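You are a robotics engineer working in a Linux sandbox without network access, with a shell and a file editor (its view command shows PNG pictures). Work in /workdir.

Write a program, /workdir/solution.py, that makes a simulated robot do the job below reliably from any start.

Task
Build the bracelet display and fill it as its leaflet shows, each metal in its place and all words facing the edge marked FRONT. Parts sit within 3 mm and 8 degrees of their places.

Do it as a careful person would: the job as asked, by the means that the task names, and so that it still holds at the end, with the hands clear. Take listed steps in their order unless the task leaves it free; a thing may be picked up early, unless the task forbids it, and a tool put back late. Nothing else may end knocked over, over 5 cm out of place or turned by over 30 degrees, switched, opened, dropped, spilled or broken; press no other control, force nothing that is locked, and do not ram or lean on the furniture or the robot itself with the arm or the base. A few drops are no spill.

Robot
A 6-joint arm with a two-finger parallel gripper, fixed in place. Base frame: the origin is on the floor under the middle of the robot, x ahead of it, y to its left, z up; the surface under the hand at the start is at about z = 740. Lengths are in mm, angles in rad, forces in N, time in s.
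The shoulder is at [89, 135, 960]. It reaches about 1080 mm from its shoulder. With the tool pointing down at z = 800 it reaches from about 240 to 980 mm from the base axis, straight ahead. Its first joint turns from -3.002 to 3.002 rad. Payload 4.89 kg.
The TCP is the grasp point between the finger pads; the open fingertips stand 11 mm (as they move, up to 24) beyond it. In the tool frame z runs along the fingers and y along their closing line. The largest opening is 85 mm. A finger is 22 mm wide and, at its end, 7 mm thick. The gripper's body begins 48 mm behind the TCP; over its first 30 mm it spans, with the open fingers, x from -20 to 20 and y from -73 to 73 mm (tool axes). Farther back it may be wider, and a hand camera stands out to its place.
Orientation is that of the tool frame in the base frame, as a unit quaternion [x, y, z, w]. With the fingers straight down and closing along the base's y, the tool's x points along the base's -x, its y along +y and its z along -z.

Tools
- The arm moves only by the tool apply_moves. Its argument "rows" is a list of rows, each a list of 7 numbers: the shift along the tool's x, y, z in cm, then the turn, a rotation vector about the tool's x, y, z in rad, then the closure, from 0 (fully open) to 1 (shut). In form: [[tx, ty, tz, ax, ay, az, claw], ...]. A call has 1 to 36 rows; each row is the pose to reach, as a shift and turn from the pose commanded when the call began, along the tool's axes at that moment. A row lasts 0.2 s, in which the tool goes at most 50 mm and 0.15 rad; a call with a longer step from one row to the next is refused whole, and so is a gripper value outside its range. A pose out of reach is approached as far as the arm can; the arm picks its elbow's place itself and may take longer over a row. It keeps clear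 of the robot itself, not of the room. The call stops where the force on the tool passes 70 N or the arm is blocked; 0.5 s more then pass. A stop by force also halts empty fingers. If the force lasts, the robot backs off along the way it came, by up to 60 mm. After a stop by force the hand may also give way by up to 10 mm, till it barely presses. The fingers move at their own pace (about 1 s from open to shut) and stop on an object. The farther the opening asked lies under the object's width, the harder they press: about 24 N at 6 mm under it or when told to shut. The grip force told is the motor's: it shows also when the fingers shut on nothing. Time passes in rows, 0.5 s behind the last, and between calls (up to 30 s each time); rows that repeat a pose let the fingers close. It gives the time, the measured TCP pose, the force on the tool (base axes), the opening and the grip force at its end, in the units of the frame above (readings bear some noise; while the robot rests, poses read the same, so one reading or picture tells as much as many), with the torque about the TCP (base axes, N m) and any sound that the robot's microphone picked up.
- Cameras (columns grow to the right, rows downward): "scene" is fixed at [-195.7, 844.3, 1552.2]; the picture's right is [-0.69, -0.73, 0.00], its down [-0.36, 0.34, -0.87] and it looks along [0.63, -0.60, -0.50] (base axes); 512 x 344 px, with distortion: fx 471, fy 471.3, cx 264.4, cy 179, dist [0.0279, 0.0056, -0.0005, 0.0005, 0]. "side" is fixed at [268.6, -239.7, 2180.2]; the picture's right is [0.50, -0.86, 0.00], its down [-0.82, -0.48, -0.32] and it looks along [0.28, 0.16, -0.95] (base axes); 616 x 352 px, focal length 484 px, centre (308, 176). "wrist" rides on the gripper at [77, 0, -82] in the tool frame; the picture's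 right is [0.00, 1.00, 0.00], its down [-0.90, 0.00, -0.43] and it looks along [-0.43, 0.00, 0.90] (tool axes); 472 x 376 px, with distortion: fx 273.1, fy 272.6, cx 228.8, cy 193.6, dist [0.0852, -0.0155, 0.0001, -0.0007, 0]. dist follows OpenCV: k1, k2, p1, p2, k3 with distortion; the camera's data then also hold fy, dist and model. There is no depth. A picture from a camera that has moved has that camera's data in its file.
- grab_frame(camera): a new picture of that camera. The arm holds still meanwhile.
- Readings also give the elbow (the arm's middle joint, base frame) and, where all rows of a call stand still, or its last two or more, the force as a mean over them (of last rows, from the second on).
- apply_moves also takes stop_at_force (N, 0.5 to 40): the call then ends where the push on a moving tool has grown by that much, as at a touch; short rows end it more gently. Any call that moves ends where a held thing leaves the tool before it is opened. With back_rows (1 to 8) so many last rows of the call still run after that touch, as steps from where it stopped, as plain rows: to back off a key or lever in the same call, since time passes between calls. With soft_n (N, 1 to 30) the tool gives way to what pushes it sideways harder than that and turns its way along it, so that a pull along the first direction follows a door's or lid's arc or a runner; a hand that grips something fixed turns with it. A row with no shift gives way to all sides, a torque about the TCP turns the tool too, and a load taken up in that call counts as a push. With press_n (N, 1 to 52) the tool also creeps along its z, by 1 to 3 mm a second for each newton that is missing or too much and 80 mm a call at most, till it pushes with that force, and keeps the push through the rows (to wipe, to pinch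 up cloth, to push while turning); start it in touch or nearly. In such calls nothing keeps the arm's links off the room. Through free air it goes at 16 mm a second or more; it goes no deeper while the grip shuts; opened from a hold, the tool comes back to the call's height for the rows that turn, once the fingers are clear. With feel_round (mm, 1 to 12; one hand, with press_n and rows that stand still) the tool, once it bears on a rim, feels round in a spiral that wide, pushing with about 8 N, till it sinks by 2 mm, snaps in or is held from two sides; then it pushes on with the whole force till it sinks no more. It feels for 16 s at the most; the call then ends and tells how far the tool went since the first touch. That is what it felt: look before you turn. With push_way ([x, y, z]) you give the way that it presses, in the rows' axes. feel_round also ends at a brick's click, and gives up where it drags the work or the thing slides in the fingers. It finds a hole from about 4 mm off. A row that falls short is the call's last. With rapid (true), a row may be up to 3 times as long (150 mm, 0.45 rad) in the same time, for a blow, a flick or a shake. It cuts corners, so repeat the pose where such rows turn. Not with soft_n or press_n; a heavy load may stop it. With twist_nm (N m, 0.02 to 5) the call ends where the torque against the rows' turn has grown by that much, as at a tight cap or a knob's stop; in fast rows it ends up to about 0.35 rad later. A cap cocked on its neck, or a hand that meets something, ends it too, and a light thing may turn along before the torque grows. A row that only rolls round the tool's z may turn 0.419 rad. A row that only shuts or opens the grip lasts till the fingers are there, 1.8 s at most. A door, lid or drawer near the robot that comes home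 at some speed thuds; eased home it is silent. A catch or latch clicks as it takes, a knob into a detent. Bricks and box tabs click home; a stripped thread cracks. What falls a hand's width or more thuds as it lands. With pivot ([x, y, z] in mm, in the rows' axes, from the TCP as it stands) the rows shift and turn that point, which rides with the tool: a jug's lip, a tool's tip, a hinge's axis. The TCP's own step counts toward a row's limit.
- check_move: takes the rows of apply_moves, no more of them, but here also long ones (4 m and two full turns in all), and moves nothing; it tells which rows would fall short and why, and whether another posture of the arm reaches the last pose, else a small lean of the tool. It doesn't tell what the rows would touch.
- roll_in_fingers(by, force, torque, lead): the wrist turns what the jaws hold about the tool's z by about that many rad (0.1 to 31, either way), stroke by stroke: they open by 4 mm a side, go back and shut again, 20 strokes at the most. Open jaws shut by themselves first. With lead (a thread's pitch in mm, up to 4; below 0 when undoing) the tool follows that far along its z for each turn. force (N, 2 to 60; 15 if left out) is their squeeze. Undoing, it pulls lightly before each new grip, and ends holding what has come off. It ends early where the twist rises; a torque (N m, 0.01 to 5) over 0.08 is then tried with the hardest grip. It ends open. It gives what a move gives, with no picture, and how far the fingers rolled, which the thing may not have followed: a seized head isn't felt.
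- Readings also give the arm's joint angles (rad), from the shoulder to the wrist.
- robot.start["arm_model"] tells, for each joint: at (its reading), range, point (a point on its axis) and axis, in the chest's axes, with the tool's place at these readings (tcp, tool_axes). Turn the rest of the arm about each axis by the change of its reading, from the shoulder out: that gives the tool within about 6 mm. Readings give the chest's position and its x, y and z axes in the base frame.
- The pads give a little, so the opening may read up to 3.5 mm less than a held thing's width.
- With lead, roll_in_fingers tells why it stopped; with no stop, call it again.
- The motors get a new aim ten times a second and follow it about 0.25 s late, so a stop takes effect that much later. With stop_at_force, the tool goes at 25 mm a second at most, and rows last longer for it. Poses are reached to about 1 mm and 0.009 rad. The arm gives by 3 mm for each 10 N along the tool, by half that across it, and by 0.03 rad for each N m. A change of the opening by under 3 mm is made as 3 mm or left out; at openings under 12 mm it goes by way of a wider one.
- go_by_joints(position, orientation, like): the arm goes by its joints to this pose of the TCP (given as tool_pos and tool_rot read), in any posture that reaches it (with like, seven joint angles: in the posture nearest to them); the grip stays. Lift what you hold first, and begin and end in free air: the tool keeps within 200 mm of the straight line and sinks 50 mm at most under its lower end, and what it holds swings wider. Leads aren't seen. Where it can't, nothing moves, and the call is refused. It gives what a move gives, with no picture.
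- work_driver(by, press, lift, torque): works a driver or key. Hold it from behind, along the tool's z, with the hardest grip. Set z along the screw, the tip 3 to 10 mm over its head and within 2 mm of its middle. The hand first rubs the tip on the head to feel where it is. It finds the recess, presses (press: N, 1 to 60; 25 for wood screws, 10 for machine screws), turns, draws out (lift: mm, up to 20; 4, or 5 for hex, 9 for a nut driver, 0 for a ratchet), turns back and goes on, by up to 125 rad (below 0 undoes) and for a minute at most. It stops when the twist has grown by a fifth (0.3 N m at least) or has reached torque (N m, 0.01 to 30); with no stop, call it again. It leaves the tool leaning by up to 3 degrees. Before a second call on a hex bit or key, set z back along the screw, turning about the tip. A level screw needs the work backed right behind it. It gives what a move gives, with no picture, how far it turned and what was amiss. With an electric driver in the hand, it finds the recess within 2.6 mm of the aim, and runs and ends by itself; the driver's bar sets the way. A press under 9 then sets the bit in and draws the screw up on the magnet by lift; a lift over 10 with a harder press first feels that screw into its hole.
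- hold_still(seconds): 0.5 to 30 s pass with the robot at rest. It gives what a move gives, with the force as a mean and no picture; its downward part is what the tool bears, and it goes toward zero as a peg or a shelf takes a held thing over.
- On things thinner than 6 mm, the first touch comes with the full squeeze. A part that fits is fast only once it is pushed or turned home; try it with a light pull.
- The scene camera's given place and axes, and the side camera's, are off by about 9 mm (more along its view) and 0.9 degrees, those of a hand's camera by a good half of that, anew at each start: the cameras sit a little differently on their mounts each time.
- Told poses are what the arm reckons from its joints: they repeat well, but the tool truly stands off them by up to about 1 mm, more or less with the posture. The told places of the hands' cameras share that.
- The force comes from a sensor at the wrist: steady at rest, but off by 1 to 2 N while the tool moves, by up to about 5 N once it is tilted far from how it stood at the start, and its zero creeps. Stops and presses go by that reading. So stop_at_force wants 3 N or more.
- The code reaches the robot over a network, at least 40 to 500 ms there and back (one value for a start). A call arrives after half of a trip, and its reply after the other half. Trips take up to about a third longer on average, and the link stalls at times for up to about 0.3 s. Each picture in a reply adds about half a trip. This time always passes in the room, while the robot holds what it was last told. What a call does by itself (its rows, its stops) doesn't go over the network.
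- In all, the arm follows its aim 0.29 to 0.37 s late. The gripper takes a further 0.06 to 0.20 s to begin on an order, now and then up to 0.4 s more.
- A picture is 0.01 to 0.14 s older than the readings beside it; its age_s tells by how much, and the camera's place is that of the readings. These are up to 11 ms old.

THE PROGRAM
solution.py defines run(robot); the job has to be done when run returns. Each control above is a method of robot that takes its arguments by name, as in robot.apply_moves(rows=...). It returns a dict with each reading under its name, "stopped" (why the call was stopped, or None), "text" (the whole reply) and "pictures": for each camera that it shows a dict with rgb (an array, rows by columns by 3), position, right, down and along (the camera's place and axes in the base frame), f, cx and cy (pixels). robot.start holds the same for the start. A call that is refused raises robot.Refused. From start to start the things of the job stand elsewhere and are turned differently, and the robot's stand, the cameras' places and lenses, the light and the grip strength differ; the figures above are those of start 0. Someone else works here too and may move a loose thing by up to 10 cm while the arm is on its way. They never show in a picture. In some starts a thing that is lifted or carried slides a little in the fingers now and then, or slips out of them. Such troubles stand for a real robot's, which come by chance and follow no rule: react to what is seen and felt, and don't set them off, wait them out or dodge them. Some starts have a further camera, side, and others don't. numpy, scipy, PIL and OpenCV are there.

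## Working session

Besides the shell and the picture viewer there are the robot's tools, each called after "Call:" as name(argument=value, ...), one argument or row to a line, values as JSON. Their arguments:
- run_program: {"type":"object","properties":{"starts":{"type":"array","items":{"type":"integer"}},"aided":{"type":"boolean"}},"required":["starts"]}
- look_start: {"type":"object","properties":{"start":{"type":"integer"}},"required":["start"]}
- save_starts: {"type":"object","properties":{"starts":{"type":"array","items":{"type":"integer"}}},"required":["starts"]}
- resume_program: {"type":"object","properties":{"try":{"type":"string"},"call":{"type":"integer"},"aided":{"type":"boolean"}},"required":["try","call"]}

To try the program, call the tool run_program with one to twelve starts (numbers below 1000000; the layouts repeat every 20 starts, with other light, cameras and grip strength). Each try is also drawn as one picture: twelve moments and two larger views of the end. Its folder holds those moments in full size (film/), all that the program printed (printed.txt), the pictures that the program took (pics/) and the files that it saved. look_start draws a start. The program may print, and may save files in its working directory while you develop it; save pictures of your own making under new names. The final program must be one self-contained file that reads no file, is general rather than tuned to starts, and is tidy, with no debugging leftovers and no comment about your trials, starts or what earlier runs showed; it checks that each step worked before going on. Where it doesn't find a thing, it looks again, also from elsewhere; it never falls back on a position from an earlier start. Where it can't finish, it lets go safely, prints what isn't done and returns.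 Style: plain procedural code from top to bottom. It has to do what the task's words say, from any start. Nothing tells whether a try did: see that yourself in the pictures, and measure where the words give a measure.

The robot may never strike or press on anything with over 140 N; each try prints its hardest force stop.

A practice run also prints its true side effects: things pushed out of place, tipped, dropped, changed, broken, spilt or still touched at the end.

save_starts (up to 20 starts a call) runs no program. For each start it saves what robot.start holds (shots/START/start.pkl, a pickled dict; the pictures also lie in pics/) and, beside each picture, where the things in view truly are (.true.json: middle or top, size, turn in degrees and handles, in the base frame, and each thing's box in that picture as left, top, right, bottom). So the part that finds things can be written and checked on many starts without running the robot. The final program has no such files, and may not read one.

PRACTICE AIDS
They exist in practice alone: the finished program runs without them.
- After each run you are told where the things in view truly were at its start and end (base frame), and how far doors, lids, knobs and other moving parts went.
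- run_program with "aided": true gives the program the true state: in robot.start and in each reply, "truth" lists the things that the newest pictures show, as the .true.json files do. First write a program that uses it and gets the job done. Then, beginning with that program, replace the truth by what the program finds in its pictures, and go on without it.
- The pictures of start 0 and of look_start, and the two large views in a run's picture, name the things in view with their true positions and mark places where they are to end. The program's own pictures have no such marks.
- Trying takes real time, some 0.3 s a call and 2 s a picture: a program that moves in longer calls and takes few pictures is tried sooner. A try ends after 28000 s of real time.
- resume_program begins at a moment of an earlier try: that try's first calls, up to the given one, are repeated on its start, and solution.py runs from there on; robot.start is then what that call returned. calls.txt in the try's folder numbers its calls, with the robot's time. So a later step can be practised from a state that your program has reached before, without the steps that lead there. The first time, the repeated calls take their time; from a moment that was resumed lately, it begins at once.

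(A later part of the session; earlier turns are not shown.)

```bash
cd /workdir/dev; cat s5_move.py s6_find.py
```

```text
# ---------------------------------------------------------------- the arm's reach
# The hand frame is the tool frame turned upright: z up, y along the closing line, the camera at -x.

UPRIGHT = np.diag([-1.0, 1.0, -1.0, 1.0])
CAMERA_IN_HAND = np.array([-77.0, 0.0, 80.0])
SHOULDER = np.array([60.0, 0.0, 960.0])
ROLL_LIMIT = 168.0
JOINT_RADIUS = 68.0


def arm_of(hand):
    """The wrist's centre, the level axes of the arm's plane, and the way from the forearm to the wrist."""
    wrist = transform(hand, [0, 0, 242])
    x, y, _ = wrist - SHOULDER
    angle = np.arctan2(y, x) - np.arcsin(min(133 / np.hypot(x, y), 1))
    out, left = np.array([np.cos(angle), np.sin(angle), 0]), np.array([-np.sin(angle), np.cos(angle), 0])
    link = np.cross(left, hand[:3, 2])
    return wrist, out, left, link / np.linalg.norm(link)


def roll_of(hand):
    """How far the last joint is from the middle of its range."""
    link = arm_of(hand)[3]
    return -np.degrees(np.arctan2(link @ hand[:3, 1], link @ hand[:3, 0]))


def stretch(hand):
    """How far the pose lies beyond the arm's reach; below zero it is within."""
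    wrist, out, _, link = arm_of(hand)
    way = wrist - 100 * link - SHOULDER
    return np.hypot(way @ out, way[2]) - 812


def hand_boxes(opening):
    """Boxes that hold the gripper and its camera, in the hand frame."""
    fingers = np.sort(gripper_boxes(opening) * [-1, 1, -1], axis=1)
    return np.concatenate([fingers, [[[-42, -45, 78], [42, 45, 200]], [[-102, -28, 62], [0, 28, 200]]]])


def joints_of(hand):
    """The middles of the wrist's housings and of the forearm's end."""
    wrist, _, left, link = arm_of(hand)
    return np.array([wrist, wrist - 100 * link, wrist - 100 * link - 127 * left])


def arm_room(hand, points):
    """The distance from the wrist and the forearm to these points and to the table."""
    joints = joints_of(hand)
    return min(cdist(joints, points).min(), joints[:, 2].min() - TABLE) - JOINT_RADIUS


def wall_room(hand, opening):
    """The distance from the hand, the wrist and the forearm to the wall."""
    if state["wall"] is None:
        return np.inf
    back = inverse(state["wall"])
    return min(transform(back, joints_of(hand))[:, 1].min() - JOINT_RADIUS,
               transform(back @ hand, corners_of(hand_boxes(opening)))[:, 1].min())


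def within_reach(hand):
    """The pose itself, or the nearest one that the arm can take and that keeps off the wall."""
    roll = roll_of(hand)
    hand = hand @ pose(yaw=np.clip(roll, -ROLL_LIMIT, ROLL_LIMIT) - roll)
    while wall_room(hand, state["opening"]) < 20:
        hand = shifted(hand, *(4 * state["wall"][:3, 1]))
    while stretch(hand) > 0:
        hand = shifted(hand, *(-4 * arm_of(hand)[1]))
    return hand


def between(start, end, share):
    """A pose on the straight way, turned so that the last joint stays in its range."""
    leans = [to_step(inverse(levelled(T)) @ T) for T in (start, end)]
    lean = from_step(leans[0] + share * (leans[1] - leans[0]))
    place = start[:3, 3] + share * (end[:3, 3] - start[:3, 3])
    about = roll_of(end) - roll_of(start) + wrap(bearing(arm_of(end)[1]) - bearing(arm_of(start)[1]))
    turn = about + wrap(yaw_of(end) - yaw_of(start) - about)
    return pose(*place, yaw_of(start) + share * turn) @ lean


# ---------------------------------------------------------------- keeping clear

def all_but(*parts):
    return [other for other in state["parts"] if not any(other is part for part in parts)]


def obstacles(*left_out):
    """Points on everything known that stands on the table."""
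    clouds = [transform(part["pose"], SHAPES[part["kind"]]["points"]) for part in all_but(state["held"], *left_out)]
    return np.vstack([state["leaflet"], *clouds])


def room_round(T, boxes, points, upward=1.0):
    """How far the boxes at pose T, and the space over them, are from the points and the table.

    Distances up and down count `upward` times.
    """
    local = transform(inverse(T), points)
    corners = corners_of(boxes)
    near = ((local > corners.min(0) - 50) & (local < corners.max(0) + [50, 50, np.inf])).all(1)
    local = local[near][:, None, :]
    outside = np.maximum((boxes[:, 0] - local) * [1, 1, upward], (local - boxes[:, 1]) * [1, 1, 0]).clip(0)
    over_table = upward * (transform(T, corners)[:, 2].min() - TABLE)
    return min(np.linalg.norm(outside, axis=-1).min(initial=50.0), over_table)


def clearance(hand, points):
    """How much room the hand and what it holds have at a pose."""
    room = min(room_round(hand, hand_boxes(state["opening"]), points), arm_room(hand, points))
    if state["held"]:
        frame = levelled(hand)
        held = transform(inverse(frame) @ hand @ state["in_hand"], SHAPES[state["held"]["kind"]]["points"])
        room = min(room, room_round(frame, np.array([[held.min(0), held.max(0)]]), points))
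    return room


def lift_needed(hand, room, points):
    """How far a pose has to be raised to have this much room."""
    low, high = 0.0, 0.0 if clearance(hand, points) >= room else max(TABLE + 390 - hand[2, 3], 0)
    while high - low > 3:
        middle = (low + high) / 2
        low, high = (low, middle) if clearance(shifted(hand, z=middle), points) >= room else (middle, high)
    return high


def raised(hand, room):
    hand = within_reach(hand)
    return within_reach(shifted(hand, z=lift_needed(hand, room, obstacles())))


# ---------------------------------------------------------------- moving

def note(reply):
    """Keeps the readings of a reply."""
    tool = np.eye(4)
    tool[:3, :3] = Rotation.from_quat(reply["tool_rot"]).as_matrix()
    tool[:3, 3] = reply["tool_pos"]
    state.update(hand=tool @ UPRIGHT, opening=reply["grip_width"], stopped=reply["stopped"])


def send(robot, poses, **options):
    """Drives the hand through these poses, one row each; tells whether nothing stopped it."""
    back = inverse(state["hand"] @ UPRIGHT)
    steps = [to_step(back @ T @ UPRIGHT) for T in poses]
    rows = [[*map(float, step[:3] / 10), *map(float, step[3:]), state["claw"]] for step in steps]
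    try:
        note(robot.apply_moves(rows=rows, **options))
    except robot.Refused as refusal:
        print(f"A move was refused: {refusal}")
        state["stopped"] = None
        return False
    part = state["held"]
    if part:
        part["pose"] = part["last_held"] = state["hand"] @ state["in_hand"]
        if state["opening"] < 0.6 * state["width"] or "left the tool" in str(state["stopped"]):
            print(f"The {part['kind']} slipped out of the fingers.")
            part["fallen"], state["held"] = True, None
            return False
    return not state["stopped"]


def rows_between(start, end, pace):
    """How many rows the way between two poses takes at full pace."""
    return max(apart(start, end)[0] / pace, 8 * apart(start, between(start, end, 1 / 8))[1] / 7.0, 0.01)


def follow(robot, path, pace):
    """Moves the hand along a path, starting and ending gently; tells whether nothing stopped it."""
    path = [state["hand"], *path]
    marks = np.cumsum([0, *(rows_between(start, end, pace) for start, end in zip(path, path[1:]))])
    count = int(np.ceil(1.6 * marks[-1]))
    shares = 0.5 - 0.5 * np.cos(np.pi * np.arange(1, count + 1) / count)
    places = np.interp(shares * marks[-1], marks, np.arange(len(path))).clip(0, len(path) - 1.000001)
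    poses = [between(path[int(place)], path[int(place) + 1], place % 1) for place in places]
    return all(send(robot, poses[first:first + 36]) for first in range(0, count, 36))


def move(robot, goal, pace=30.0):
    return follow(robot, [goal], pace)


def settle(robot, goal):
    """Brings the hand to a pose as closely as the arm allows."""
    for _ in range(3):
        if not move(robot, goal, 15.0):
            return False
        miss = to_step(inverse(goal) @ state["hand"])
        if np.hypot(miss[0], miss[1]) < 0.3 and np.abs(miss[3:]).max() < 0.003:
            break
    return True


def creep(robot, goal, stride, force):
    """Moves in short rows until the goal or a touch; tells whether it got there untouched."""
    start = state["hand"]
    count = int(np.clip(np.ceil(apart(start, goal)[0] / stride), 1, 36))
    return send(robot, [between(start, goal, (i + 1) / count) for i in range(count)], stop_at_force=force)


def travel(robot, goal):
    """Takes the hand to a pose, over whatever stands in the way but no higher than that asks for."""
    start, points = state["hand"], obstacles()
    shares = np.linspace(0, 1, int(rows_between(start, goal, 20.0)) + 2)
    room = 20.0 if len(shares) > 8 else min(20.0, clearance(start, points) - 1, clearance(goal, points) - 1)
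    path = [within_reach(between(start, goal, share)) for share in shares]
    needs = np.array([T[2, 3] + lift_needed(T, room, points) for T in path])
    steps = np.abs(np.arange(len(path))[:, None] - np.arange(len(path)))
    heights = (needs - 20.0 * (steps - 1).clip(0)).max(1) if len(path) > 8 else np.full(len(path), needs.max())
    heights = np.minimum(np.maximum.accumulate(heights), np.maximum.accumulate(heights[::-1])[::-1])
    path = [within_reach(shifted(T, z=height - T[2, 3])) for T, height in zip(path, heights)]
    if max(apart(T, between(start, goal, share))[0] for T, share in zip(path, shares)) < 1:
        return move(robot, goal)
    return move(robot, path[0]) and follow(robot, path[1:], 35.0) and move(robot, goal)


def grip(robot, opening):
    state["claw"] = float(np.clip(1 - opening / 85.3, 0, 1))
    send(robot, [state["hand"]])


# ---------------------------------------------------------------- looking

def look(robot):
    """A new view from the wrist camera."""
    view = make_view(robot.grab_frame(camera="wrist")["pictures"]["wrist"], np.eye(4), state["opening"])
    view["tool"] = view["told"] @ state["tool_in_camera"]
    state["hand"] = view["tool"] @ UPRIGHT
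    if state["held"]:
        view["held"] = [(SHAPES[state["held"]["kind"]], state["hand"] @ state["in_hand"])]
    return view


def view_from(robot, hand):
    travel(robot, hand)
    return look(robot)


def viewpoint(target, yaw, distance, lean):
    """The hand pose from which the camera has a point in clear view at this distance."""
    hand = pose(yaw=yaw, pitch=-lean)
    sight = hand[:3, :3] @ pose(pitch=-14)[:3, :3] @ [0, 0, -distance]
    return raised(shifted(hand, *(target - sight - transform(hand, CAMERA_IN_HAND))), 40)


def views_round(robot, centre, spots):
    """Views of spots round a point, each as (away from the robot, to its left, turn, distance, lean)."""
    frame = pose(*centre[:2], max(centre[2], TABLE + PLINTH_HEIGHT), bearing(centre))
    return [view_from(robot, viewpoint(transform(frame, [x, y, 0]), yaw_of(frame) + turn, distance, lean))
            for x, y, turn, distance, lean in spots]


# ---------------------------------------------------------------- finding the parts

COUNT = {"board": 1, "tray": 1, "side": 2, "step": 2, "sign": 1, "former": 6, "cuff": 6}
# The heights over the table at which each kind is laid out.
LAID_OUT = {"board": (0,), "tray": (0,), "side": (24,), "step": (18,), "sign": (12,),
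            "former": (0, BOARD_HEIGHT), "cuff": (0, BOARD_HEIGHT)}
# The ways in which a part can rest on level ground, upright first.
RESTS = {"side": [pose(z=13), pose(z=5, pitch=90), pose(z=5, pitch=-90)],
         "step": [pose()],
         "former": [pose(), pose(z=20.1, roll=90), pose(z=20.1, roll=-90)],
         "cuff": [pose(), pose(z=23.2, roll=90), pose(z=19.5, roll=-90)]}
# The pitches and rolls at which a fallen part is looked for.
LEANS = {"side": [(0, 0), (0, 15), (0, -15), *((way * pitch, 0) for pitch in (20, 45, 70, 90) for way in (1, -1))],
         "step": [(0, 0), *((way * pitch, turn * roll) for way in (1, -1) for turn in (1, -1)
                                      for pitch, roll in ((10, 0), (20, 0), (0, 25), (0, 55), (0, 90), (12, 25)))],
         "sign": [(0, roll) for roll in (0, 45, -45, 90, -90)],
         "former": [(30, 0), (60, 0), *((0, roll) for roll in (0, 30, 60, 90, 135, 180))],
         "cuff": [(30, 0), (-30, 0), (65, 0), (-65, 0), *((0, roll) for roll in (0, 30, -30, 60, -60, 90, -90))]}
# Up to which turn, and in which steps.
FALLEN_TURNS = {"side": (360, 4), "step": (180, 3), "sign": (360, 3), "former": (360, 15), "cuff": (360, 15)}
# The agreement from which on a part counts as found.
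CONFIRMED = {"board": 0.45, "tray": 0.45, "side": 0.42, "step": 0.38, "sign": 0.4, "former": 0.33, "cuff": 0.28}
# Points inside those kinds of parts that have a colour of their own.
INSIDE = {"former": patch((-17, 17), (-7, 7), 13, 5), "step": patch((-100, 100), (-18, 18), 4.5, 9),
          "sign": transform(pose(roll=90), patch((-100, 100), (6, 38), 0, 8)),
          "side": transform(pose(pitch=-90), patch((5, 55), (0, 80), 0, 8))}
# How each metal tints what it mirrors.
TINTS = {"aluminium": (0.0, 0.0), "brass": (0.47, -1.2), "copper": (0.85, -0.62)}


def parts_of(kind):
    return [part for part in state["parts"] if part["kind"] == kind]


def display():
    """The plinth and what has been put in place on it."""
    return [part for part in state["parts"] if part["placed"]]


def bodies_of(parts):
    return [(SHAPES[part["kind"]], part["pose"]) for part in parts]


def hiding(*parts):
    """The other known parts, which may hide these."""
    return bodies_of(all_but(state["held"], *parts))


def lettering(views, T, points):
    """How much the brightness varies over these points of a part, as it does where words stand."""
    colours = colours_at(views, T, points)
    return np.std(brightness(colours)) if len(colours) > 30 else 0.0


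def sign_words(views, T):
    facing = [view for view in views if transform(inverse(T), camera_of(view)[:3, 3])[1] < -40]
    return lettering(facing, T @ pose(roll=90), patch((-100, 100), (14, 32), 2.5, 3.3))


def tints_of(cuff, views):
    """Compares the colours on a cuff's wall with those of the ground that the wall mirrors."""
    T, rows, tints = cuff["pose"], oval_edges(29.8, 22.3, 7.5, np.linspace(130, 410, 57), [(1, 0)]), []
    for view in views:
        to_eye = transform(inverse(T), camera_of(view)[:3, 3]) - rows[:, :3]
        slant = (to_eye * rows[:, 6:9]).sum(1) / np.linalg.norm(to_eye, axis=1)
        out, seen, both = np.sign(slant)[:, None] * rows[:, 6:9], np.abs(slant) > 0.25, []
        for points in (transform(T, rows[:, :3] + out), transform(T, rows[:, :3] + 9 * out - [0, 0, 7.5])):
            pixels, inside = project(view, points)
            seen &= inside & ~blocked(view, points, hiding(cuff))
            both.append(tint_of(sample(view["image"], pixels)))
        tints.append((both[0] - both[1])[seen])
    return np.vstack(tints)


def name_metals(cuffs, views):
    """Adds what the views show of these cuffs' colours, and shares the metals out, two cuffs to each."""
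    for cuff in cuffs:
        if not cuff["handled"]:
            cuff["tints"] = np.vstack([cuff.get("tints", np.zeros((1, 2))), tints_of(cuff, views)])
    cuffs, metals = parts_of("cuff"), 2 * list(TINTS)
    if cuffs:
        misfit = [[np.sum((np.median(cuff["tints"], axis=0) - TINTS[metal]) ** 2)
                   + 100 * (cuff["handled"] and cuff["metal"] != metal) for metal in metals] for cuff in cuffs]
        for i, j in zip(*linear_sum_assignment(misfit)):
            cuffs[i]["metal"] = metals[j]


def middle_of(kind, T):
    return transform(T, [0, 0, SHAPES[kind]["points"][:, 2].max() / 2])


def intrusion(kind, T):
    """How deep a part at this pose would reach into the table or into a known part."""
    points = transform(T, SHAPES[kind]["points"])
    depths = [TABLE - points[:, 2].min()]
    for shape, other in hiding():
        local = transform(inverse(other), points)[:, None]
        depths.append(np.minimum(local - shape["boxes"][:, 0], shape["boxes"][:, 1] - local).min(-1).max(initial=0))
    return max(depths)


def looks_right(kind, views, T):
    """Whether no known part is in the way of a part at this pose, and the colours there suit its kind."""
    if kind in ("board", "tray"):
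        return apart(T, display()[0]["pose"])[0] > 200
    for other in all_but(*parts_of("board"), *parts_of("tray")):
        distance = np.linalg.norm(middle_of(kind, T) - middle_of(other["kind"], other["pose"]))
        if distance < (30 if kind == other["kind"] else 15):
            return False
    if kind not in ("former", "sign"):
        return True
    colours = colours_at(views, T, INSIDE[kind], hiding())
    return len(colours) > 10 and np.median(colours[:, 0]) < 0.45 * state["plinth_red"]


def fit_loose(kind, views, guess, others):
    """Fits a loose part: lying as laid out if it may be, else level at any height, or else anyhow."""
    laid_out = [pose(*guess[:2, 3], TABLE + height, yaw_of(guess)) for height in LAID_OUT[kind]
                if abs(guess[2, 3] - TABLE - height) < 12 and tilt_of(guess) < 25]
    level = [levelled(guess)] if tilt_of(guess) < 25 and not laid_out else []
    return fit(kind, views, [(laid_out, LYING), (level, LEVEL), ([guess], LOOSE)], others)


def add_part(kind, T, views):
    if kind == "sign":
        T = max(T, T @ pose(yaw=180), key=lambda turned: sign_words(views, turned))
    state["parts"].append({"kind": kind, "pose": T, "home": T, "metal": None, "placed": False, "handled": False,
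                           "fallen": False, "failed": []})
    if kind in INSIDE:
        state["parts"][-1]["colour"] = np.median(colours_at(views, T, INSIDE[kind]), axis=0)


def discover(kind, views):
    """Adds the parts of a kind that the views show lying as laid out, and that aren't known yet."""
    fits = []
    for view in views:
        for _, guess in search(view, kind, 1.1 * (camera_of(view)[2, 3] - TABLE), [pose(z=np.mean(LAID_OUT[kind]))], 8):
            if not any(apart(guess, T)[0] < 8 and score > CONFIRMED[kind] + 0.1 for T, score in fits):
                fits.append(fit_loose(kind, views, guess, hiding()))
    for T, score in sorted(fits, key=lambda pair: -pair[1]):
        if score > CONFIRMED[kind] and len(parts_of(kind)) < COUNT[kind] and looks_right(kind, views, T):
            add_part(kind, T, views)
            show(f"found {kind} {score:.2f}", T)


def refit(part, views):
    """Fits a part anew; tells whether the views confirm it."""
    kind = part["kind"]
    if part["placed"]:
        T, score = fit(kind, views, [([part["pose"]], SEATED), ([part["pose"]], LOOSE)], hiding(part))
    else:
        T, score = fit_loose(kind, views, part["pose"], hiding(part))
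    show(f"  refit {kind} {score:.2f}", T, part["pose"])
    if score > CONFIRMED[kind] - 0.08:
        part["pose"] = T
    return score > CONFIRMED[kind] - 0.08


def in_sight(part, views):
    """Whether a view has nearly all of a part in it."""
    points = transform(part["pose"], SHAPES[part["kind"]]["edges"][::4, :3])
    return any(np.mean(project(view, points)[1] & ~blocked(view, points, hiding(part))) > 0.8 for view in views)


def take_stock(views, kinds):
    """Forgets the loose parts that are gone from their places, and adds those that are new."""
    for kind in kinds:
        for part in parts_of(kind):
            if not part["placed"] and in_sight(part, views) and not refit(part, views):
                if part["handled"]:
                    part["fallen"] = True
                else:
                    state["parts"] = all_but(part)
        if len(parts_of(kind)) < COUNT[kind]:
            discover(kind, views)
    name_metals(parts_of("cuff"), views)
    show("  metals " + " ".join(f"{c['metal'][:2]}{np.round(np.median(c['tints'], axis=0), 2)}" for c in parts_of("cuff")))


def find_plinth(robot):
    """Finds the plinth and its FRONT, and calibrates the wrist camera on it; tells whether that worked."""
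    for _ in range(4):
        scene = make_view(robot.grab_frame(camera="scene")["pictures"]["scene"])
        score, T = search(scene, "plinth", 700, [pose()], 1, 4.0)[0]
        view = views_round(robot, T[:3, 3], [(0, 0, 0, 370, 0)])[0] if score > 0.45 else look(robot)
        _, T = search(view, "plinth", 400, [pose()], 1, 3.0)[0]
        views = [view, *views_round(robot, T[:3, 3], [(0, -60, 0, 300, 25), (0, -170, 0, 330, 0), (0, -50, -110, 230, 0),
                                                      (-40, 0, 0, 190, 0), (0, 50, 90, 230, 0), (0, 170, 0, 330, 0)])]
        T, score = calibrate(views, T)
        if score > 0.62:
            front = patch((-22, 22), (-90, -80), PLINTH_HEIGHT, 1.5)
            add_part("plinth", max(T, T @ pose(yaw=180), key=lambda turned: lettering(views, turned, front)), views)
            state["parts"][0]["placed"], state["table"] = True, pose(*T[:3, 3], bearing(T[:, 3]))
            state["plinth_red"] = np.median(colours_at(views, T, patch((-90, 90), (-70, 70), PLINTH_HEIGHT, 20))[:, 0])
            ground = colours_at(views, state["table"], patch((-220, -150), (-120, 120), 0, 10))
            state["table_tint"] = np.median(tint_of(ground), axis=0)
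            show(f"plinth {score:.2f}", state["parts"][0]["pose"])
            return True
    return False


def find_surroundings(robot):
    """Finds the wall at the table's right edge and the leaflet behind the plinth, to keep off them."""
    centre, views = state["table"][:3, 3], []
    for spots in ([(20, 0, 0, 400, 10), (-20, -280, -10, 440, 0)], [(0, -300, -60, 400, 0), (60, 80, 0, 400, 0)]):
        views += views_round(robot, centre, spots)
        wall_rise, wall = border(views[1:], state["table"] @ pose(y=-570), bareness, 400, 80, 180)
        card_rise, card = border(views, state["table"] @ pose(220, yaw=-90), brightness, 410, 130, 110)
        if wall_rise > 0.3 and card_rise > 0.8:
            break
    if wall_rise > 0.3:
        state["wall"], state["table"] = wall, pose(*centre, yaw_of(wall))
    if card_rise > 0.8:
        state["leaflet"] = transform(card @ pose(roll=59), patch((-220, 220), (0, 330), 0, 12))
    show(f"wall {wall_rise:.2f} leaflet {card_rise:.2f}", wall)


def survey(robot, shift):
    """Takes stock of the parts to the left and right of the plinth, from viewpoints moved by `shift`."""
    centre = transform(state["table"], [*shift, 0])
    views = views_round(robot, centre, [(x, y, 0, 260, 0) for x, y in (
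        (130, -210), (130, -370), (-10, -370), (-150, -370), (-150, -210), (-10, -210))])
    take_stock(views, ("board", "former", "cuff"))
    views = views_round(robot, centre, [(-90, 290, 0, 350, 0), (-30, 350, 30, 300, 15), (80, 300, -30, 300, 0)])
    take_stock(views, ("tray", "side", "step", "sign"))


def views_near(robot, place, kind, spread):
    distance = 250 if kind in ("former", "cuff") else 340
    return views_round(robot, place, [(-spread, -spread, 0, distance, 0), (-spread, spread, 0, distance, 10),
                                      (spread, spread / 2, 0, distance, 0), (spread, -spread, 0, distance, 0)])


def look_round(robot, part):
    """Takes stock of the parts near one that wasn't as expected."""
    views = views_near(robot, part["pose"][:3, 3], part["kind"], 60)
    take_stock(views, ("former", "cuff") if part["kind"] in ("former", "cuff") else ("side", "step", "sign"))


def narrowed(view, part):
    """The view with an interest only in edges that border on a part's colour and belong to no known part."""
    interest = np.ones(view["image"].shape[:2], np.uint8)
    if "colour" in part:
        similar = likeness(view["image"], part["colour"]) * (1 - bareness(view["image"])) > 0.3
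        interest = cv2.dilate(cv2.morphologyEx(np.uint8(similar), cv2.MORPH_OPEN, np.ones((2, 2))), np.ones((9, 9)))
    for other in state["parts"]:
        _, pixels, normals, _ = visible_edges(view, SHAPES[other["kind"]], other["pose"], hiding(other))
        along = 2.5 * normals[:, ::-1] * [1, -1]
        cv2.polylines(interest, np.int32(np.rint(np.stack([pixels - along, pixels + along], 1))), False, 0, 2)
    return {**view, "interest": np.float32(interest)}


def fallen_pose(part, views):
    """Where the views show a fallen part, at any height and lying any way, and the agreement there."""
    kind, start, views = part["kind"], part["last_held"], [narrowed(view, part) for view in views]
    middle, top = middle_of(kind, pose()), start[2, 3] - TABLE + 15
    leans = [pose(pitch=pitch, roll=roll) @ pose(*-middle) for pitch, roll in sorted(set(LEANS[kind]))]
    rests = [shifted(T, z=height - transform(T, SHAPES[kind]["points"])[:, 2].min())
             for T in leans for height in np.arange(4, np.clip(top, 5, 30 if kind == "side" else 125), 22)]
    found = [pair for view in views for pair in search(view, kind, 220, rests, 2, 3.0, range(0, *FALLEN_TURNS[kind]))]
    guesses = [shifted(start, z=-drop) for drop in np.arange(0, top, 8)]
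    for _, T in sorted(found, key=lambda pair: -pair[0]):
        if len(guesses) < 100 and not any(np.all(np.array(apart(T, other)) < 8) for other in guesses):
            guesses.append(T)

    def plausible(fits):
        fits = [(T, score) for T, score in fits if intrusion(kind, T) < 3.5 and looks_right(kind, views, T)]
        return sorted(fits, key=lambda pair: np.linalg.norm(pair[0][:2, 3] - start[:2, 3]) / 2000 - pair[1])
    fits = [fit(kind, views, [([T], LOOSE)], hiding()) for T in guesses]
    for T, _ in plausible(fits)[:3]:
        about = pose(*middle_of(kind, T))
        nudged = [about @ pose(0, 0, 0, turn, lean) @ pose(yaw=-turn) @ inverse(about) @ T
                  for lean in (6, 15) for turn in range(0, 360, 45)]
        fits += [fit(kind, views, [([guess], LOOSE)], hiding()) for guess in nudged]
    return next(iter(plausible(fits)), (None, 0))


def hunt(robot, part):
    """Looks for a part that has fallen, and at what it may have hit."""
    kind, state["parts"] = part["kind"], all_but(part)
    move(robot, within_reach(shifted(state["hand"], z=80)))
    grip(robot, 85)
    best = None, CONFIRMED[kind] - 0.1
    for spread in (60, 120, 190):
        views = views_near(robot, part["last_held"][:3, 3] - [0, 0, 25], kind, spread)
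        follow_display(views)
        for other in all_but(*display()):
            if in_sight(other, views):
                refit(other, views)
        best = max(best, fallen_pose(part, views), key=lambda pair: pair[1])
        show(f"hunt {best[1]:.2f}", best[0])
        if best[1] > CONFIRMED[kind] + 0.06:
            break
    if best[0] is not None:
        part.update(pose=best[0], fallen=False, failed=[])
        state["parts"].append(part)


def follow_display(views):
    """Moves the plinth and all that is on it to where the views show them; tells whether they do."""
    parts = display()
    motion = fit_motion(bodies_of(parts), views, parts[0]["pose"], LYING, hiding(*parts))
    score = max(agreement(part["kind"], views, motion @ part["pose"], hiding(part)) for part in parts)
    show(f"  display {score:.2f}", motion @ parts[0]["pose"], parts[0]["pose"])
    if score > 0.25:
        for part in parts:
            part["pose"] = motion @ part["pose"]
    return score > 0.25


def find_display(robot):
    """Looks for the display from higher up, in case it has been moved."""
    plinth = display()[0]["pose"]
    views = views_near(robot, plinth[:3, 3], "plinth", 50)
    guesses = [T for view in views for _, T in search(view, "plinth", 220, [pose()], 2, 3.0)]
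    T, score = fit("plinth", views, [([plinth], LYING), (guesses, LYING)])
    T = min(T, T @ pose(yaw=180), key=lambda turned: apart(plinth, turned)[1])
    if score > 0.35:
        for part in display():
            part["pose"] = T @ inverse(plinth) @ part["pose"]
    return follow_display(views)
```

```bash
cd /workdir/dev; cat s7_handle.py; cat hook.py mk.py build.sh rep.py
```

```text
# ---------------------------------------------------------------- choosing a grasp

def grasps(holds, depths):
    """Hand poses in a part's frame, leaning every way about the closing line.

    A hold is a pose between the pads, with y along the closing line, the part's width there and a cost;
    a depth tells how far the fingertips reach past that point, and a cost.
    """
    return [{"hand": hold @ pose(pitch=pitch) @ pose(z=fingertip(width) - depth), "width": width, "cost": cost + more}
            for hold, width, cost in holds for depth, more in depths for pitch in np.arange(-180, 180, 7.5)]


def oval_holds(a, b, z, slants):
    """Holds across an oval, for slants from its short axis with their costs."""
    return [(pose(0, 0, z, turn + side * slant), 2 * np.hypot(a * np.sin(np.radians(slant)), b * np.cos(np.radians(slant))), cost)
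            for slant, cost in slants for side in ((1, -1) if slant % 90 else (1,)) for turn in (0, 180)]


GRASPS = {
    "side": grasps([(pose(0, 22, 53, 90), 10, 0), (pose(0, 22, 53, -90), 10, 5)], ((17, 0), (9, 1.5)))
    + grasps([(pose(0, 74.5, 88, yaw), 26, 8) for yaw in (0, 180)], ((4, 0), (-2.5, 0.5), (-5.5, 1), (-9, 3)))
    + grasps([(pose(0, y, z, roll=roll), width, cost) for roll in (90, -90)
              for y, z, width, cost in ((-3, 24.6, 75.2, 7), (-27, 6.5, 38.9, 7), (-57.5, 16.8, 33.6, 9))], ((4, 0), (1, 2))),
    "step": grasps([(pose(x, 0, 4.5, yaw), 54, abs(x) / 12) for x in (0, -34, 34, -68, 68) for yaw in (0, 180)],
                   ((11, 0), (3.5, 1.5), (1.5, 3))),
    "sign": grasps([(pose(0, 0, 33, yaw), 4, 0) for yaw in (0, 180)], ((19, 0), (7, 1.5))),
    "former": grasps(oval_holds(27.4, 20.1, 13, ((0, 0), (30, 2.5), (55, 4), (90, 3))), ((10, 0), (4, 1), (-3, 3))),
    "cuff": grasps(oval_holds(30.7, 23.2, 7.5, ((60, 0), (54, 0.75), (48, 1.5), (72, 0), (90, 0))),
                   ((5, 0), (2, 1.5), (-1.5, 3), (-5, 5)))}


def room_at(hand, width, points):
    """The room that the hand has round a grasp; far below zero where the arm can't take the pose."""
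    over = hand @ pose(z=35)
    if (abs(roll_of(hand)) > ROLL_LIMIT - 5 or tilt_of(hand) > 62 or max(stretch(hand), stretch(over)) > -3
            or np.hypot(*(arm_of(over)[0] - SHOULDER)[:2]) < 290):
        return -100.0
    return min(room_round(hand, hand_boxes(width + 7), points, 3.0), arm_room(hand, points) - 6,
               wall_room(hand, width) - 6, wall_room(over, width) - 6)


def steadied(T):
    """A part's pose without a tilt that is too small to be measured."""
    return levelled(T) if tilt_of(T) < 3.5 else T


def best_grasp(part, targets, at=None):
    """The best grasp both for picking a part, where it is or at another pose, and for placing it at one of the targets.

    It comes with that target and with a merit, which is under -100 where the hand has no room.
    """
    T, points = steadied(part["pose"] if at is None else at), obstacles(part)
    options, best, aloft = [], {"merit": -999.0, "room": -100.0}, pose(z=2 * TABLE)
    for grasp in GRASPS[part["kind"]]:
        lean = tilt_of(T @ grasp["hand"])
        if lean < 62:
            failures = sum(np.allclose(grasp["hand"][:3, :3], other[:3, :3], atol=0.2) for other in part["failed"])
            options += [(grasp["cost"] + 3 * failures + lean / 12 + tilt_of(target @ grasp["hand"]) / 5, grasp, target)
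                        for target in targets if tilt_of(target @ grasp["hand"]) < 62]
    for cost, grasp, target in sorted(options, key=lambda option: option[0]):
        if 5 - cost <= best["merit"]:
            break
        hand, width = grasp["hand"], grasp["width"]
        if room_round(aloft @ hand, hand_boxes(width + 7), transform(aloft, SHAPES[part["kind"]]["points"])) < 1:
            continue
        room = room_at(T @ hand, width, points)
        room = min(room, room_at(target @ hand, width, points) + 1) if room > -100 else room
        merit = min(room, 5) - 100 * (room < 0.7) - cost
        if merit > best["merit"]:
            best = {**grasp, "target": target, "merit": merit, "room": room}
    return best


# ---------------------------------------------------------------- picking

# How far a part goes down from first meeting its carrier until it is home.
ENTRY = {"side": 13, "step": 8, "sign": 18, "former": 7, "cuff": 26}
# How a held part may have moved, in the hand's frame: hardly, by sliding, or by sliding and tipping.
FIRM = leeway(0.05, 0.5, 0.05, 0.05, 0.05, 0.3)
SLID = leeway(3, 0.5, 4, 0.05, 0.05, 0.3)
TIPPED = leeway(3, 0.5, 4, 0.1, 6, 0.3)
# By how much a slip has to agree better to be believed. The camera sees the held sign edge-on, which shows none.
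DOUBT = {"side": 0.1, "step": 0.12, "sign": 1.0, "former": 0.05, "cuff": 0.05}


def sight(robot, hand, kind, height):
    """Two views from the sides of the place under a hand pose, with the hand turned as it is there."""
    near = {"side": -10, "step": -50, "sign": -50}.get(kind, 35)
    return [view_from(robot, raised(hand @ pose(x, y, height), 15)) for x, y in ((near, -45), (75, 40))]


def hover_height(kind, grasp):
    """How far the hand has to go back from a grasp to have its fingertips clear of the part."""
    points = transform(inverse(grasp["hand"]), SHAPES[kind]["points"])
    return points[np.abs(points[:, 0]) < 25, 2].max() + fingertip(grasp["width"]) + 12


def check_hold(robot):
    """Looks how the held part sits in the fingers now, compared with how it was gripped."""
    view, kind, gripped = look(robot), state["held"]["kind"], state["gripped"]
    view.update(told=inverse(state["hand"]) @ view["told"], tool=UPRIGHT, held=[])
    oval = leeway(0, 0, 0, 2, 0, 4) * (kind in ("former", "cuff"))
    shifts = [pose(x, 0, z) @ gripped for x, z in ((0, 4), (0, 0), (0, -4), (0, -9), (0, -14), (0, -19), (4, 0), (-4, 0))]
    pads = pose(z=10 - fingertip(state["opening"]))
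    tips = [pads @ pose(z=z, pitch=pitch) @ inverse(pads) @ gripped for z in (0, -6) for pitch in (-24, -14, -6, 0, 6, 14, 24)]
    tiers = [([gripped], FIRM + oval), (shifts, SLID + oval), ([state["in_hand"], *tips], TIPPED + oval)]
    state["in_hand"], score = fit(kind, [view], tiers, (), pads, DOUBT[kind])
    show(f"  hold {score:.2f} {state['opening']}", inverse(pads) @ state["in_hand"] @ inverse(gripped) @ pads)


def lift(robot, part, width):
    """Lifts the part that the fingers have shut on; tells whether it stays in the hand."""
    gripped = inverse(state["hand"]) @ part["pose"]
    state.update(held=part, gripped=gripped, in_hand=gripped, width=width)
    part["handled"] = True
    check_hold(robot)
    state["gripped"] = state["in_hand"]
    creep(robot, shifted(state["hand"], z=28 + ENTRY[part["kind"]] * (part["kind"] in ("side", "sign"))), 2.5, 20)
    if state["held"]:
        check_hold(robot)
    return state["held"] is part


def pick(robot, part, targets):
    """Takes a part in a way that suits one of these targets and lifts it; tells whether it is in the hand."""
    kind, metal, grasp = part["kind"], part["metal"], best_grasp(part, targets)
    views = sight(robot, steadied(part["pose"]) @ grasp["hand"], kind, hover_height(kind, grasp) + 10)
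    if not refit(part, views):
        return False
    if kind == "cuff":
        name_metals([part], views)
    grasp = best_grasp(part, targets)
    show(f"  grasp merit {grasp['merit']:.1f} room {grasp['room']:.1f} w {grasp.get('width', 0):.0f}", grasp.get("hand"))
    if part["metal"] != metal or grasp["room"] < 0:
        return False
    width, hover = grasp["width"], hover_height(kind, grasp)
    grip(robot, width + (14 if width < 30 else 8))
    views.append(view_from(robot, steadied(part["pose"]) @ grasp["hand"] @ pose(z=hover)))
    if agreement(kind, views[-1:], part["pose"], hiding(part)) < 0.15 or not refit(part, views):
        return False
    hand = steadied(part["pose"]) @ grasp["hand"]
    if settle(robot, hand @ pose(z=hover - 8)) and creep(robot, hand, 2.5, 5):
        grip(robot, 0)
        if abs(state["opening"] - width) < 1.3:
            return lift(robot, part, width)
    show(f"  missed: opening {state['opening']} for {width:.1f}, {state['stopped']}", state["hand"], hand)
    part["failed"].append(grasp["hand"])
    grip(robot, max(state["opening"], width + 10))
    move(robot, hand @ pose(z=hover), 10)
    return False


# ---------------------------------------------------------------- placing

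# Offsets along and across the hand at which a part is tried again where it lands on a rim.
PROBES = [(0, 0), (1.2, 0), (-1.2, 0), (0, 1.1), (0, -1.1), (2.4, 0), (-2.4, 0), (0, 2.2), (0, -2.2), (0, 0)]


def alike(kind, T):
    """The poses that are the same to look at for a part of this kind."""
    return [T, T @ pose(yaw=180)] if kind in ("step", "former") else [T]


def seats_of(job):
    """Where a part may go, by where the parts that carry it really are."""
    plinth = display()[0]["pose"]
    seat, carriers = levelled(plinth) @ job["place"], [other["part"] for other in job["on"]]
    if len(carriers) == 2:
        left, right = (transform(part["pose"], job["place"][:3, 3] - [0, 0, PLINTH_HEIGHT]) for part in carriers)
        seat = pose(*(left + right) / 2, bearing(right - left))
    elif carriers:
        T = min(alike(carriers[0]["kind"], levelled(carriers[0]["pose"])), key=lambda T: apart(T, plinth)[1])
        seat = T @ inverse(job["on"][0]["place"]) @ job["place"]
    return alike(job["kind"], shifted(seat, z=plinth[2, 3] + job["place"][2, 3] - seat[2, 3]))


def sight_seat(robot, job, hand):
    """Measures the display and a job's carriers, with the hand turned as it will be there."""
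    views = sight(robot, hand, job["kind"], ENTRY[job["kind"]] + 25)
    if not follow_display(views) and find_display(robot):
        return
    for carrier in job["on"]:
        if in_sight(carrier["part"], views):
            refit(carrier["part"], views)


def best_target(targets):
    """The target that suits the way the part is held, and the room that the hand has there."""
    points = obstacles()
    hands = [target @ inverse(state["in_hand"]) for target in targets]
    rooms = [room_at(hand, state["width"], points) for hand in hands]
    best = np.argmax([min(room, 5) - abs(roll_of(hand)) / 500 - tilt_of(hand) / 20 for room, hand in zip(rooms, hands)])
    return targets[best], rooms[best]


def touch_down(robot, aim, entry, depth):
    """Feels the way down to a hand pose, and up to `depth` beyond it; tells whether the part met something."""
    if not settle(robot, shifted(aim, z=entry + 22)):
        return False
    if creep(robot, shifted(aim, z=entry + 4), 2.0, 4) and settle(robot, shifted(aim, z=entry + 4)):
        creep(robot, shifted(aim, z=-depth), 1.0, 4)
    return bool(state["held"] and state["stopped"])


def lower(robot, target, entry, offsets, rims):
    """Lowers the held part onto a target, trying these offsets while it lands on a rim; tells whether it is down.

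    It is down where the touch comes as low as the grip suggests, just where the picture of the hold
    suggests, or well below an earlier touch. `rims` collects the heights of those.
    """
    for x, y in offsets:
        if not state["held"] or not travel(robot, shifted(target, z=entry + 22) @ inverse(state["in_hand"])):
            return False
        check_hold(robot)
        hand = target @ inverse(state["in_hand"])
        if room_at(hand, state["width"], obstacles()) < -1:
            return False
        slide = (hand @ state["gripped"])[2, 3] - target[2, 3]
        aim = shifted(hand, *levelled(hand)[:3, :3] @ [x, y, 0])
        touched = touch_down(robot, aim, entry, 8 + max(slide, 0))
        show(f"  down {x} {y} {touched} slide {slide:.1f}", state["hand"], hand)
        height, allowed = state["hand"][2, 3] - hand[2, 3], max(entry / 2, 3.5)
        if touched and (height + slide < allowed or abs(height) < 2.5 or state["hand"][2, 3] < max(rims) - 0.7 * entry - 1):
            return True
        rims.append(state["hand"][2, 3] if touched else 0)
        if state["held"]:
            move(robot, shifted(aim, z=entry + 22), 8)
    return False


def insert(robot, job):
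    """Brings the held part into its place; tells whether it went home."""
    rims = [0]
    for offsets in ([(0, 0), (0, 0)], PROBES):
        target, room = best_target(seats_of(job))
        if room < -1:
            return False
        if offsets is PROBES:
            sight_seat(robot, job, shifted(target, z=15) @ inverse(state["in_hand"]))
        if lower(robot, best_target(seats_of(job))[0], ENTRY[job["kind"]], offsets, rims):
            return True
        if not state["held"]:
            return False
    return False


def release(robot):
    """Lets go and draws the hand back."""
    state["held"] = None
    grip(robot, state["opening"] + 8)
    move(robot, state["hand"] @ pose(z=45), 8)


def free_spot(robot, length, width):
    """The middle of a bare patch of the table between the display and the robot, with room round it."""
    frame = state["table"] @ pose(-220, yaw=90)
    views, points = views_round(robot, frame[:3, 3], [(0, 0, 0, 380, 0)]), obstacles()
    ground = patch((-length / 2, length / 2), (-width / 2, width / 2), 0, 10)
    box = np.array([[[-length / 2, -width / 2, -99], [length / 2, width / 2, 0]]])

    def merit(T):
        bare = np.nan_to_num(measure_at(views, transform(T, ground), bareness)) > 0.3
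        return bare.mean() + room_round(shifted(T, z=60), box, points, 9) / 200
    return max((frame @ pose(*place) for place in patch((-200, 200), (-60, 60), 0, 20)), key=merit)


def resting_places(robot, part):
    """Poses in which to put a part down meanwhile: upright ones, and lying ones from which it can be set upright."""
    kind = part["kind"]
    if kind == "sign":
        return [part["home"]], []
    spot = free_spot(robot, *{"side": (230, 190), "step": (300, 100)}.get(kind, (110, 100)))
    turns = (0, 180) if kind == "step" else range(0, 360, 45)
    upright, lying = ([spot @ pose(yaw=turn) @ shifted(rest, *-middle_of(kind, rest)[:2]) for turn in turns for rest in rests]
                      for rests in (RESTS[kind][:1], RESTS[kind][1:]))
    return upright, [T for T in lying if best_grasp(part, upright, T)["merit"] > -100]


def put_down(robot, places):
    """Puts the held part down in the first of the lists of poses that the hand has room for, or else as it is."""
    entry = 16 if state["held"]["kind"] == "sign" else 0
    for targets in filter(None, places):
        target, room = best_target(targets)
        if room > -1 and lower(robot, target, entry, PROBES if entry else PROBES[:2], [0]):
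            break
        if not state["held"]:
            return
    else:
        travel(robot, raised(shifted(state["hand"], *(places[0][0][:2, 3] - state["hand"][:2, 3])), 25))
        for _ in range(5):
            if not creep(robot, shifted(state["hand"], z=-60), 2.0, 4):
                break
    if state["held"]:
        release(robot)


# ---------------------------------------------------------------- the job

def leaflet():
    """The leaflet's steps in their order: each part's kind, metal and place, and the steps that carry it."""
    def job(name, kind, place, on=(), metal=None):
        return {"name": name, "kind": kind, "place": place, "on": on, "metal": metal, "part": None, "attempts": 0}
    sides = [job(f"{name} side", "side", pose(x, 0, PLINTH_HEIGHT)) for name, x in (("left", -SIDE_X), ("right", SIDE_X))]
    steps = [job(f"{name} step", "step", pose(0, y, z), sides) for name, y, z in (("lower", -57.5, 44), ("upper", 22.5, 80))]
    formers = [job(f"{name} former of the {step['name']}", "former", step["place"] @ pose(x, 0, STEP_THICKNESS), [step])
               for step in steps for name, x in zip(("left", "middle", "right"), PEG_X)]
    cuffs = [job(f"{metal} cuff on the {former['name']}", "cuff", former["place"], [former], metal)
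             for former, metal in zip(formers, ("aluminium", "brass", "copper", "copper", "aluminium", "brass"))]
    cuffs.sort(key=lambda cuff: cuff["metal"])
    return [*reversed(sides), *steps, *formers, *cuffs, job("sign", "sign", pose(0, 74.6, 115), sides)]


def is_done(job):
    return job["part"] is not None


def sits_within(job, part, distance, angle):
    """Whether a part is this near to a job's place."""
    kind, T = job["kind"], part["pose"]
    return any(np.linalg.norm(middle_of(kind, T) - middle_of(kind, place)) < distance and apart(T, place)[1] < angle
               for place in alike(kind, levelled(display()[0]["pose"]) @ job["place"]))


def next_part(job):
    """The loose part to take for a job: one that has been moved before, else the one that is easiest to take."""
    parts = [part for part in parts_of(job["kind"]) if not part["placed"] and part["metal"] == job["metal"]]
    return max(parts, key=lambda part: (part["handled"], best_grasp(part, seats_of(job))["merit"]), default=None)


def turn_over(robot, part):
    """Moves a part that can't go into its place directly to where it can be taken better."""
    places = resting_places(robot, part)
    for i, targets in enumerate(places):
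        if best_grasp(part, targets)["merit"] > -100:
            if pick(robot, part, targets):
                put_down(robot, places[i:])
            return


def judge(robot, job, part, hand):
    """Looks closely how a part sits, and ticks the job off if it sits well."""
    views = sight(robot, hand, job["kind"], 50)
    follow_display(views)
    part["placed"] = True
    limits = (2.2, 5.5) if job["attempts"] < 4 else (3, 8)
    part["placed"] = refit(part, views) and sits_within(job, part, *limits)
    job["part"] = part if part["placed"] else None
    show(f"  placed {part['placed']}", part["pose"], display()[0]["pose"] @ job["place"])


def place_part(robot, job, part):
    """Picks a part, puts it in its place and looks how it sits."""
    grasp = best_grasp(part, seats_of(job))
    if "hand" in grasp and sits_within(job, part, 4, 10):
        judge(robot, job, part, grasp["target"] @ grasp["hand"])
    if is_done(job):
        return
    if grasp["merit"] < -100 or (tilt_of(part["pose"]) > 30 and job["kind"] != "sign"):
        turn_over(robot, part)
        return
    sight_seat(robot, job, grasp["target"] @ grasp["hand"])
    if best_grasp(part, seats_of(job))["merit"] < -100 or not pick(robot, part, seats_of(job)):
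        return
    if insert(robot, job):
        hand = state["hand"]
        release(robot)
        judge(robot, job, part, hand)
    elif state["held"]:
        put_down(robot, resting_places(robot, part))


def review(jobs, views):
    """Takes back the steps whose parts aren't in their places any more; a part that carries others is in its place."""
    for job in reversed(jobs):
        carries = any(is_done(other) and any(job is carrier for carrier in other["on"]) for other in jobs)
        part = job["part"]
        if part and not carries and in_sight(part, views):
            if not (refit(part, views) and sits_within(job, part, 3, 8)):
                part["placed"], job["part"] = False, None
            show(f"  final {job['name']} {part['placed']}", part["pose"], display()[0]["pose"] @ job["place"])


def work_on(robot, job):
    """Makes one attempt at a step of the leaflet."""
    job["attempts"] += 1
    part = next_part(job)
    if part is None:
        survey(robot, [(0, 0), (-80, 60), (60, 30)][job["attempts"] % 3])
        job["attempts"] += 1
        return
    show(f"== {job['name']}", part["pose"])
    place_part(robot, job, part)
    if not is_done(job) and not part["fallen"]:
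        grip(robot, 85)
        look_round(robot, part)


def inspect(robot, jobs):
    """Looks over the whole display."""
    grip(robot, 85)
    views = views_round(robot, display()[0]["pose"][:3, 3] + [0, 0, 50], [
        (0, -60, 0, 240, 0), (-60, 0, 0, 230, 15), (0, 60, 0, 240, 0), (40, 0, 0, 270, 0)])
    follow_display(views)
    review(jobs, views)


def build(robot, jobs):
    """Works through the leaflet in its order, going back to any step that has come undone."""
    while True:
        fallen = [part for part in state["parts"] if part["fallen"]]
        for part in fallen:
            hunt(robot, part)
        if fallen or all(map(is_done, jobs)):
            inspect(robot, jobs)
        job = next((job for job in jobs if not is_done(job)), None)
        if job is None or job["attempts"] >= 12:
            return
        work_on(robot, job)


def run(robot):
    note(robot.start)
    first = make_view(robot.start["pictures"]["wrist"])
    state["tool_in_camera"] = inverse(first["told"]) @ state["hand"] @ UPRIGHT
    jobs = leaflet()
    if find_plinth(robot):
        find_surroundings(robot)
        survey(robot, (0, 0))
        build(robot, jobs)
    missing = [job["name"] for job in jobs if not is_done(job)]
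    print("Not done: " + "; ".join(missing) if missing else "The display is built and filled.")

# ---- dev hook
import pickle, time as _time, sys as _sys
_LOG=[]; _look=look; _run=run; _SN={}; _J=[None]; DROPS={}; RESUME=None
def _flush(last=False):
    k=(len(_LOG)-1)//50
    if _LOG and (last or len(_LOG)%50==0):
        pickle.dump(_LOG[50*k:],open(f'log{k:02d}.pkl','wb'))
        for i in range(50*k,len(_LOG)): _LOG[i]=None
def look(robot):
    v=_look(robot); e={k:x for k,x in v.items() if k not in ('image','held','interest')}; e['rgb']=robot._pic['rgb']; e['truth']=robot._truth
    f=_sys._getframe(1); e['by']=f.f_code.co_name+'<'+f.f_back.f_code.co_name
    e['state']=pickle.loads(pickle.dumps(state)); e['n']=robot._n; _LOG.append(e)
    e['i']=len(_LOG)-1; _flush()
    return v
class _R:
    def __init__(s,r): s._r=r; s.start=r.start; s.Refused=r.Refused; s._n=0; s._truth=None; s._calls=open('trace.txt','w')
    def __getattr__(s,n):
        def f(**k):
            o=getattr(s._r,n)(**k); s._n+=1
            if n=='grab_frame' and k['camera']=='wrist': s._pic=o['pictures'][k['camera']]; s._truth=o.get('truth'); print(s._n,'look',len(_LOG),file=s._calls)
            elif 'tool_pos' in o:
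                fr=_sys._getframe(1); names=[]
                while fr and len(names)<4:
                    if fr.f_code.co_name not in ('<genexpr>','follow','send','_send','<listcomp>'): names.append(fr.f_code.co_name)
                    fr=fr.f_back
                print(s._n,'<'.join(names),len(k.get('rows',[])),k.get('stop_at_force',''),o['time'],o['tool_pos'],o['force'],o['grip_width'],o['finger_force'],(o['stopped'] or '')[:50],o.get('sound') or o.get('sounds') or '',file=s._calls)
                if o['stopped'] and 'as much as was asked' not in o['stopped']: show('STOP '+'<'.join(names)+' '+o['stopped'][:70])
            s._calls.flush()
            return o
        return f
_build=build; _work_on=work_on; _hunt=hunt; _travel=travel; _follow=follow
def build(robot,jobs): _J[0]=jobs; _build(robot,jobs)
def _snap(robot): _SN[robot._n]=pickle.dumps((state,_J[0])); show(f'snap {robot._n}')
def work_on(robot,job): _snap(robot); state['_job']=job['name']; _work_on(robot,job)
def hunt(robot,part): _snap(robot); _hunt(robot,part); _truths(robot,part)
def _truths(robot,part):
    t=robot._truth; t=t.get('things',t) if isinstance(t,dict) else t
    key={'side':'side','step':'step','sign':'sign','former':'former','cuff':'wide cuff'}[part['kind']]
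    c=[x for x in t or [] if isinstance(x,dict) and key in x.get('name','')]
    m=middle_of(part['kind'],part['pose'])
    if c:
        x=min(c,key=lambda x:np.linalg.norm(np.array(x['centre'])-m)); show(f"  truth near {np.round(m)}: "+str({k:v for k,v in x.items() if k in ('centre','yaw','tilt')})[:160])
def follow(robot,path,pace):
    n=[j['name'] for j in _J[0]].index(state['_job']) if '_job' in state else -1
    if state['held'] and DROPS.get(n) and len(path)>6:
        share=DROPS[n].pop(0); k=max(1,int(share*len(path))); _follow(robot,path[:k],pace)
        part=state['held']
        if not part: return False
        state['held']=None; state['claw']=float(np.clip(1-(state['opening']+10)/85.3,0,1))
        send(robot,[state['hand']]*4); part['fallen']=True; show(f'TEST drop {part["kind"]}',part['pose'])
        return False
    return _follow(robot,path,pace)
def run(robot):
    t=_time.process_time(); R=_R(robot)
    try:
        if RESUME:
            st,jobs=pickle.loads(RESUME[1]); state.update(st); [p.setdefault('last_held',p['pose']) for p in state['parts']]; R._n=RESUME[0]; build(R,jobs); print('left',[j['name'] for j in jobs if not is_done(j)][:1])
        else: _run(R)
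    finally:
        _flush(len(_LOG)%50>0); pickle.dump(_SN,open('snaps.pkl','wb')); pickle.dump(state,open('state.pkl','wb')); print('cpu',round(_time.process_time()-t))
_dbg=open('dbg.txt','w')
def show(name, T=None, ref=None):
    if T is None: print(f"[{len(_LOG)-1}]",name,file=_dbg); return
    if ref is not None:
        D=inverse(ref)@T
        if abs(yaw_of(D))>150: D=D@pose(yaw=180)
        T=D; name+=' d'
    e=Rotation.from_matrix(T[:3,:3]).as_euler('ZYX',degrees=True)
    print(f"[{len(_LOG)-1}]",name,'%.1f %.1f %.1f | %.1f %.1f %.1f'%(*T[:3,3],*e),file=_dbg); _dbg.flush()
_print=print
def print(*a,**k):
    if 'file' in k: return _print(*a,**k)
    _print(*a,file=_dbg); _dbg.flush()
    _print(*a[:1] if len(str(a))<150 else [str(a[0])[:120]],*a[1:])
# mk.py [DROPS-literal] [run call] : dev build with forced drops and/or a resume snapshot
import sys,pickle,glob,subprocess
a=sys.argv[1:]; s=''
if a and a[0].startswith('{'): s+=f'DROPS={a.pop(0)}\n'
if a: s+=f"RESUME=({a[1]},{pickle.load(open(glob.glob('/workdir/runs/'+a[0])[0]+'/snaps.pkl','rb'))[int(a[1])]!r})\n"
open('/workdir/dev/extra.py','w').write(s); subprocess.run(['/workdir/dev/build.sh','hook.py','extra.py'])
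#!/bin/bash
# usage: build.sh [extra files]; without any, the show(...) lines are stripped
cd /workdir/dev
cat s0_head.py s1_pose.py s2_shape.py s3_vision.py s4_fit.py s5_move.py s6_find.py s7_handle.py "$@" > ../solution.py
[ $# = 0 ] && sed -i '/^ *show(/d' ../solution.py
python3 -m py_compile ../solution.py && rm -rf ../__pycache__ && wc -l ../solution.py
# rep.py runs : short report of the debug logs
import sys,glob,re
for run in sum((sorted(glob.glob('/workdir/runs/'+r),key=lambda x:(x[:17],int(x.split('start')[1].split('_')[0]))) for r in sys.argv[1:]),[]):
    L=open(run+'/dbg.txt').read().splitlines(); o=[]; job=''; seen={}; F={}
    for l in L:
        t=l.split('] ',1)[-1].strip(); i=l.split(']')[0][1:] if l.startswith('[') else ''
        n=[float(x) for x in re.findall(r'-?\d+\.\d+',t)]
        if t.startswith('=='):
            job=re.sub(r' -?\d.*','',t[3:]).replace(' of the','').replace(' on the','').replace(' step','').replace(' former',' f'); seen[job]=seen.get(job,0)+1
        elif t.startswith(('missed','hunt','The ','placed False','STOP','TEST','truth','A move')) and 'built' not in t: o.append(f'{i} {job}: {t[:130]}')
        elif t.startswith('down') and (abs(n[-4])>2.5 or 'False' in t): o.append(f'{i} {job}: {t[:80]}')
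        elif t.startswith('hold') and (max(map(abs,n[-6:-3]))>2 or max(map(abs,n[-3:]))>4.5 or n[0]<.2): o.append(f'{i} {job}: {t}')
        elif t.startswith('final') and 'False' in t: o.append(f'{i} {t}')
        elif t.startswith('display') and (n[0]<.28 or max(map(abs,n[1:3]))>2): o.append(f'{i} {job}: {t}')
        if t.startswith('placed True'): F[job]=n
        if t.startswith('final') and 'True' in t: F[t.split('True')[0]]=n
    F=list(F.values())
    print(run[14:],L[-2][:40],L[-1],'| max mm %.1f deg %.1f'%(max([sum(x*x for x in f[:3])**.5 for f in F]+[0]),max([max(map(abs,f[3:])) for f in F]+[0])),'| retries',{k:v for k,v in seen.items() if v>1})
    for x in o[:int(__import__('os').environ.get('N',14))]: print('    ',x)
```

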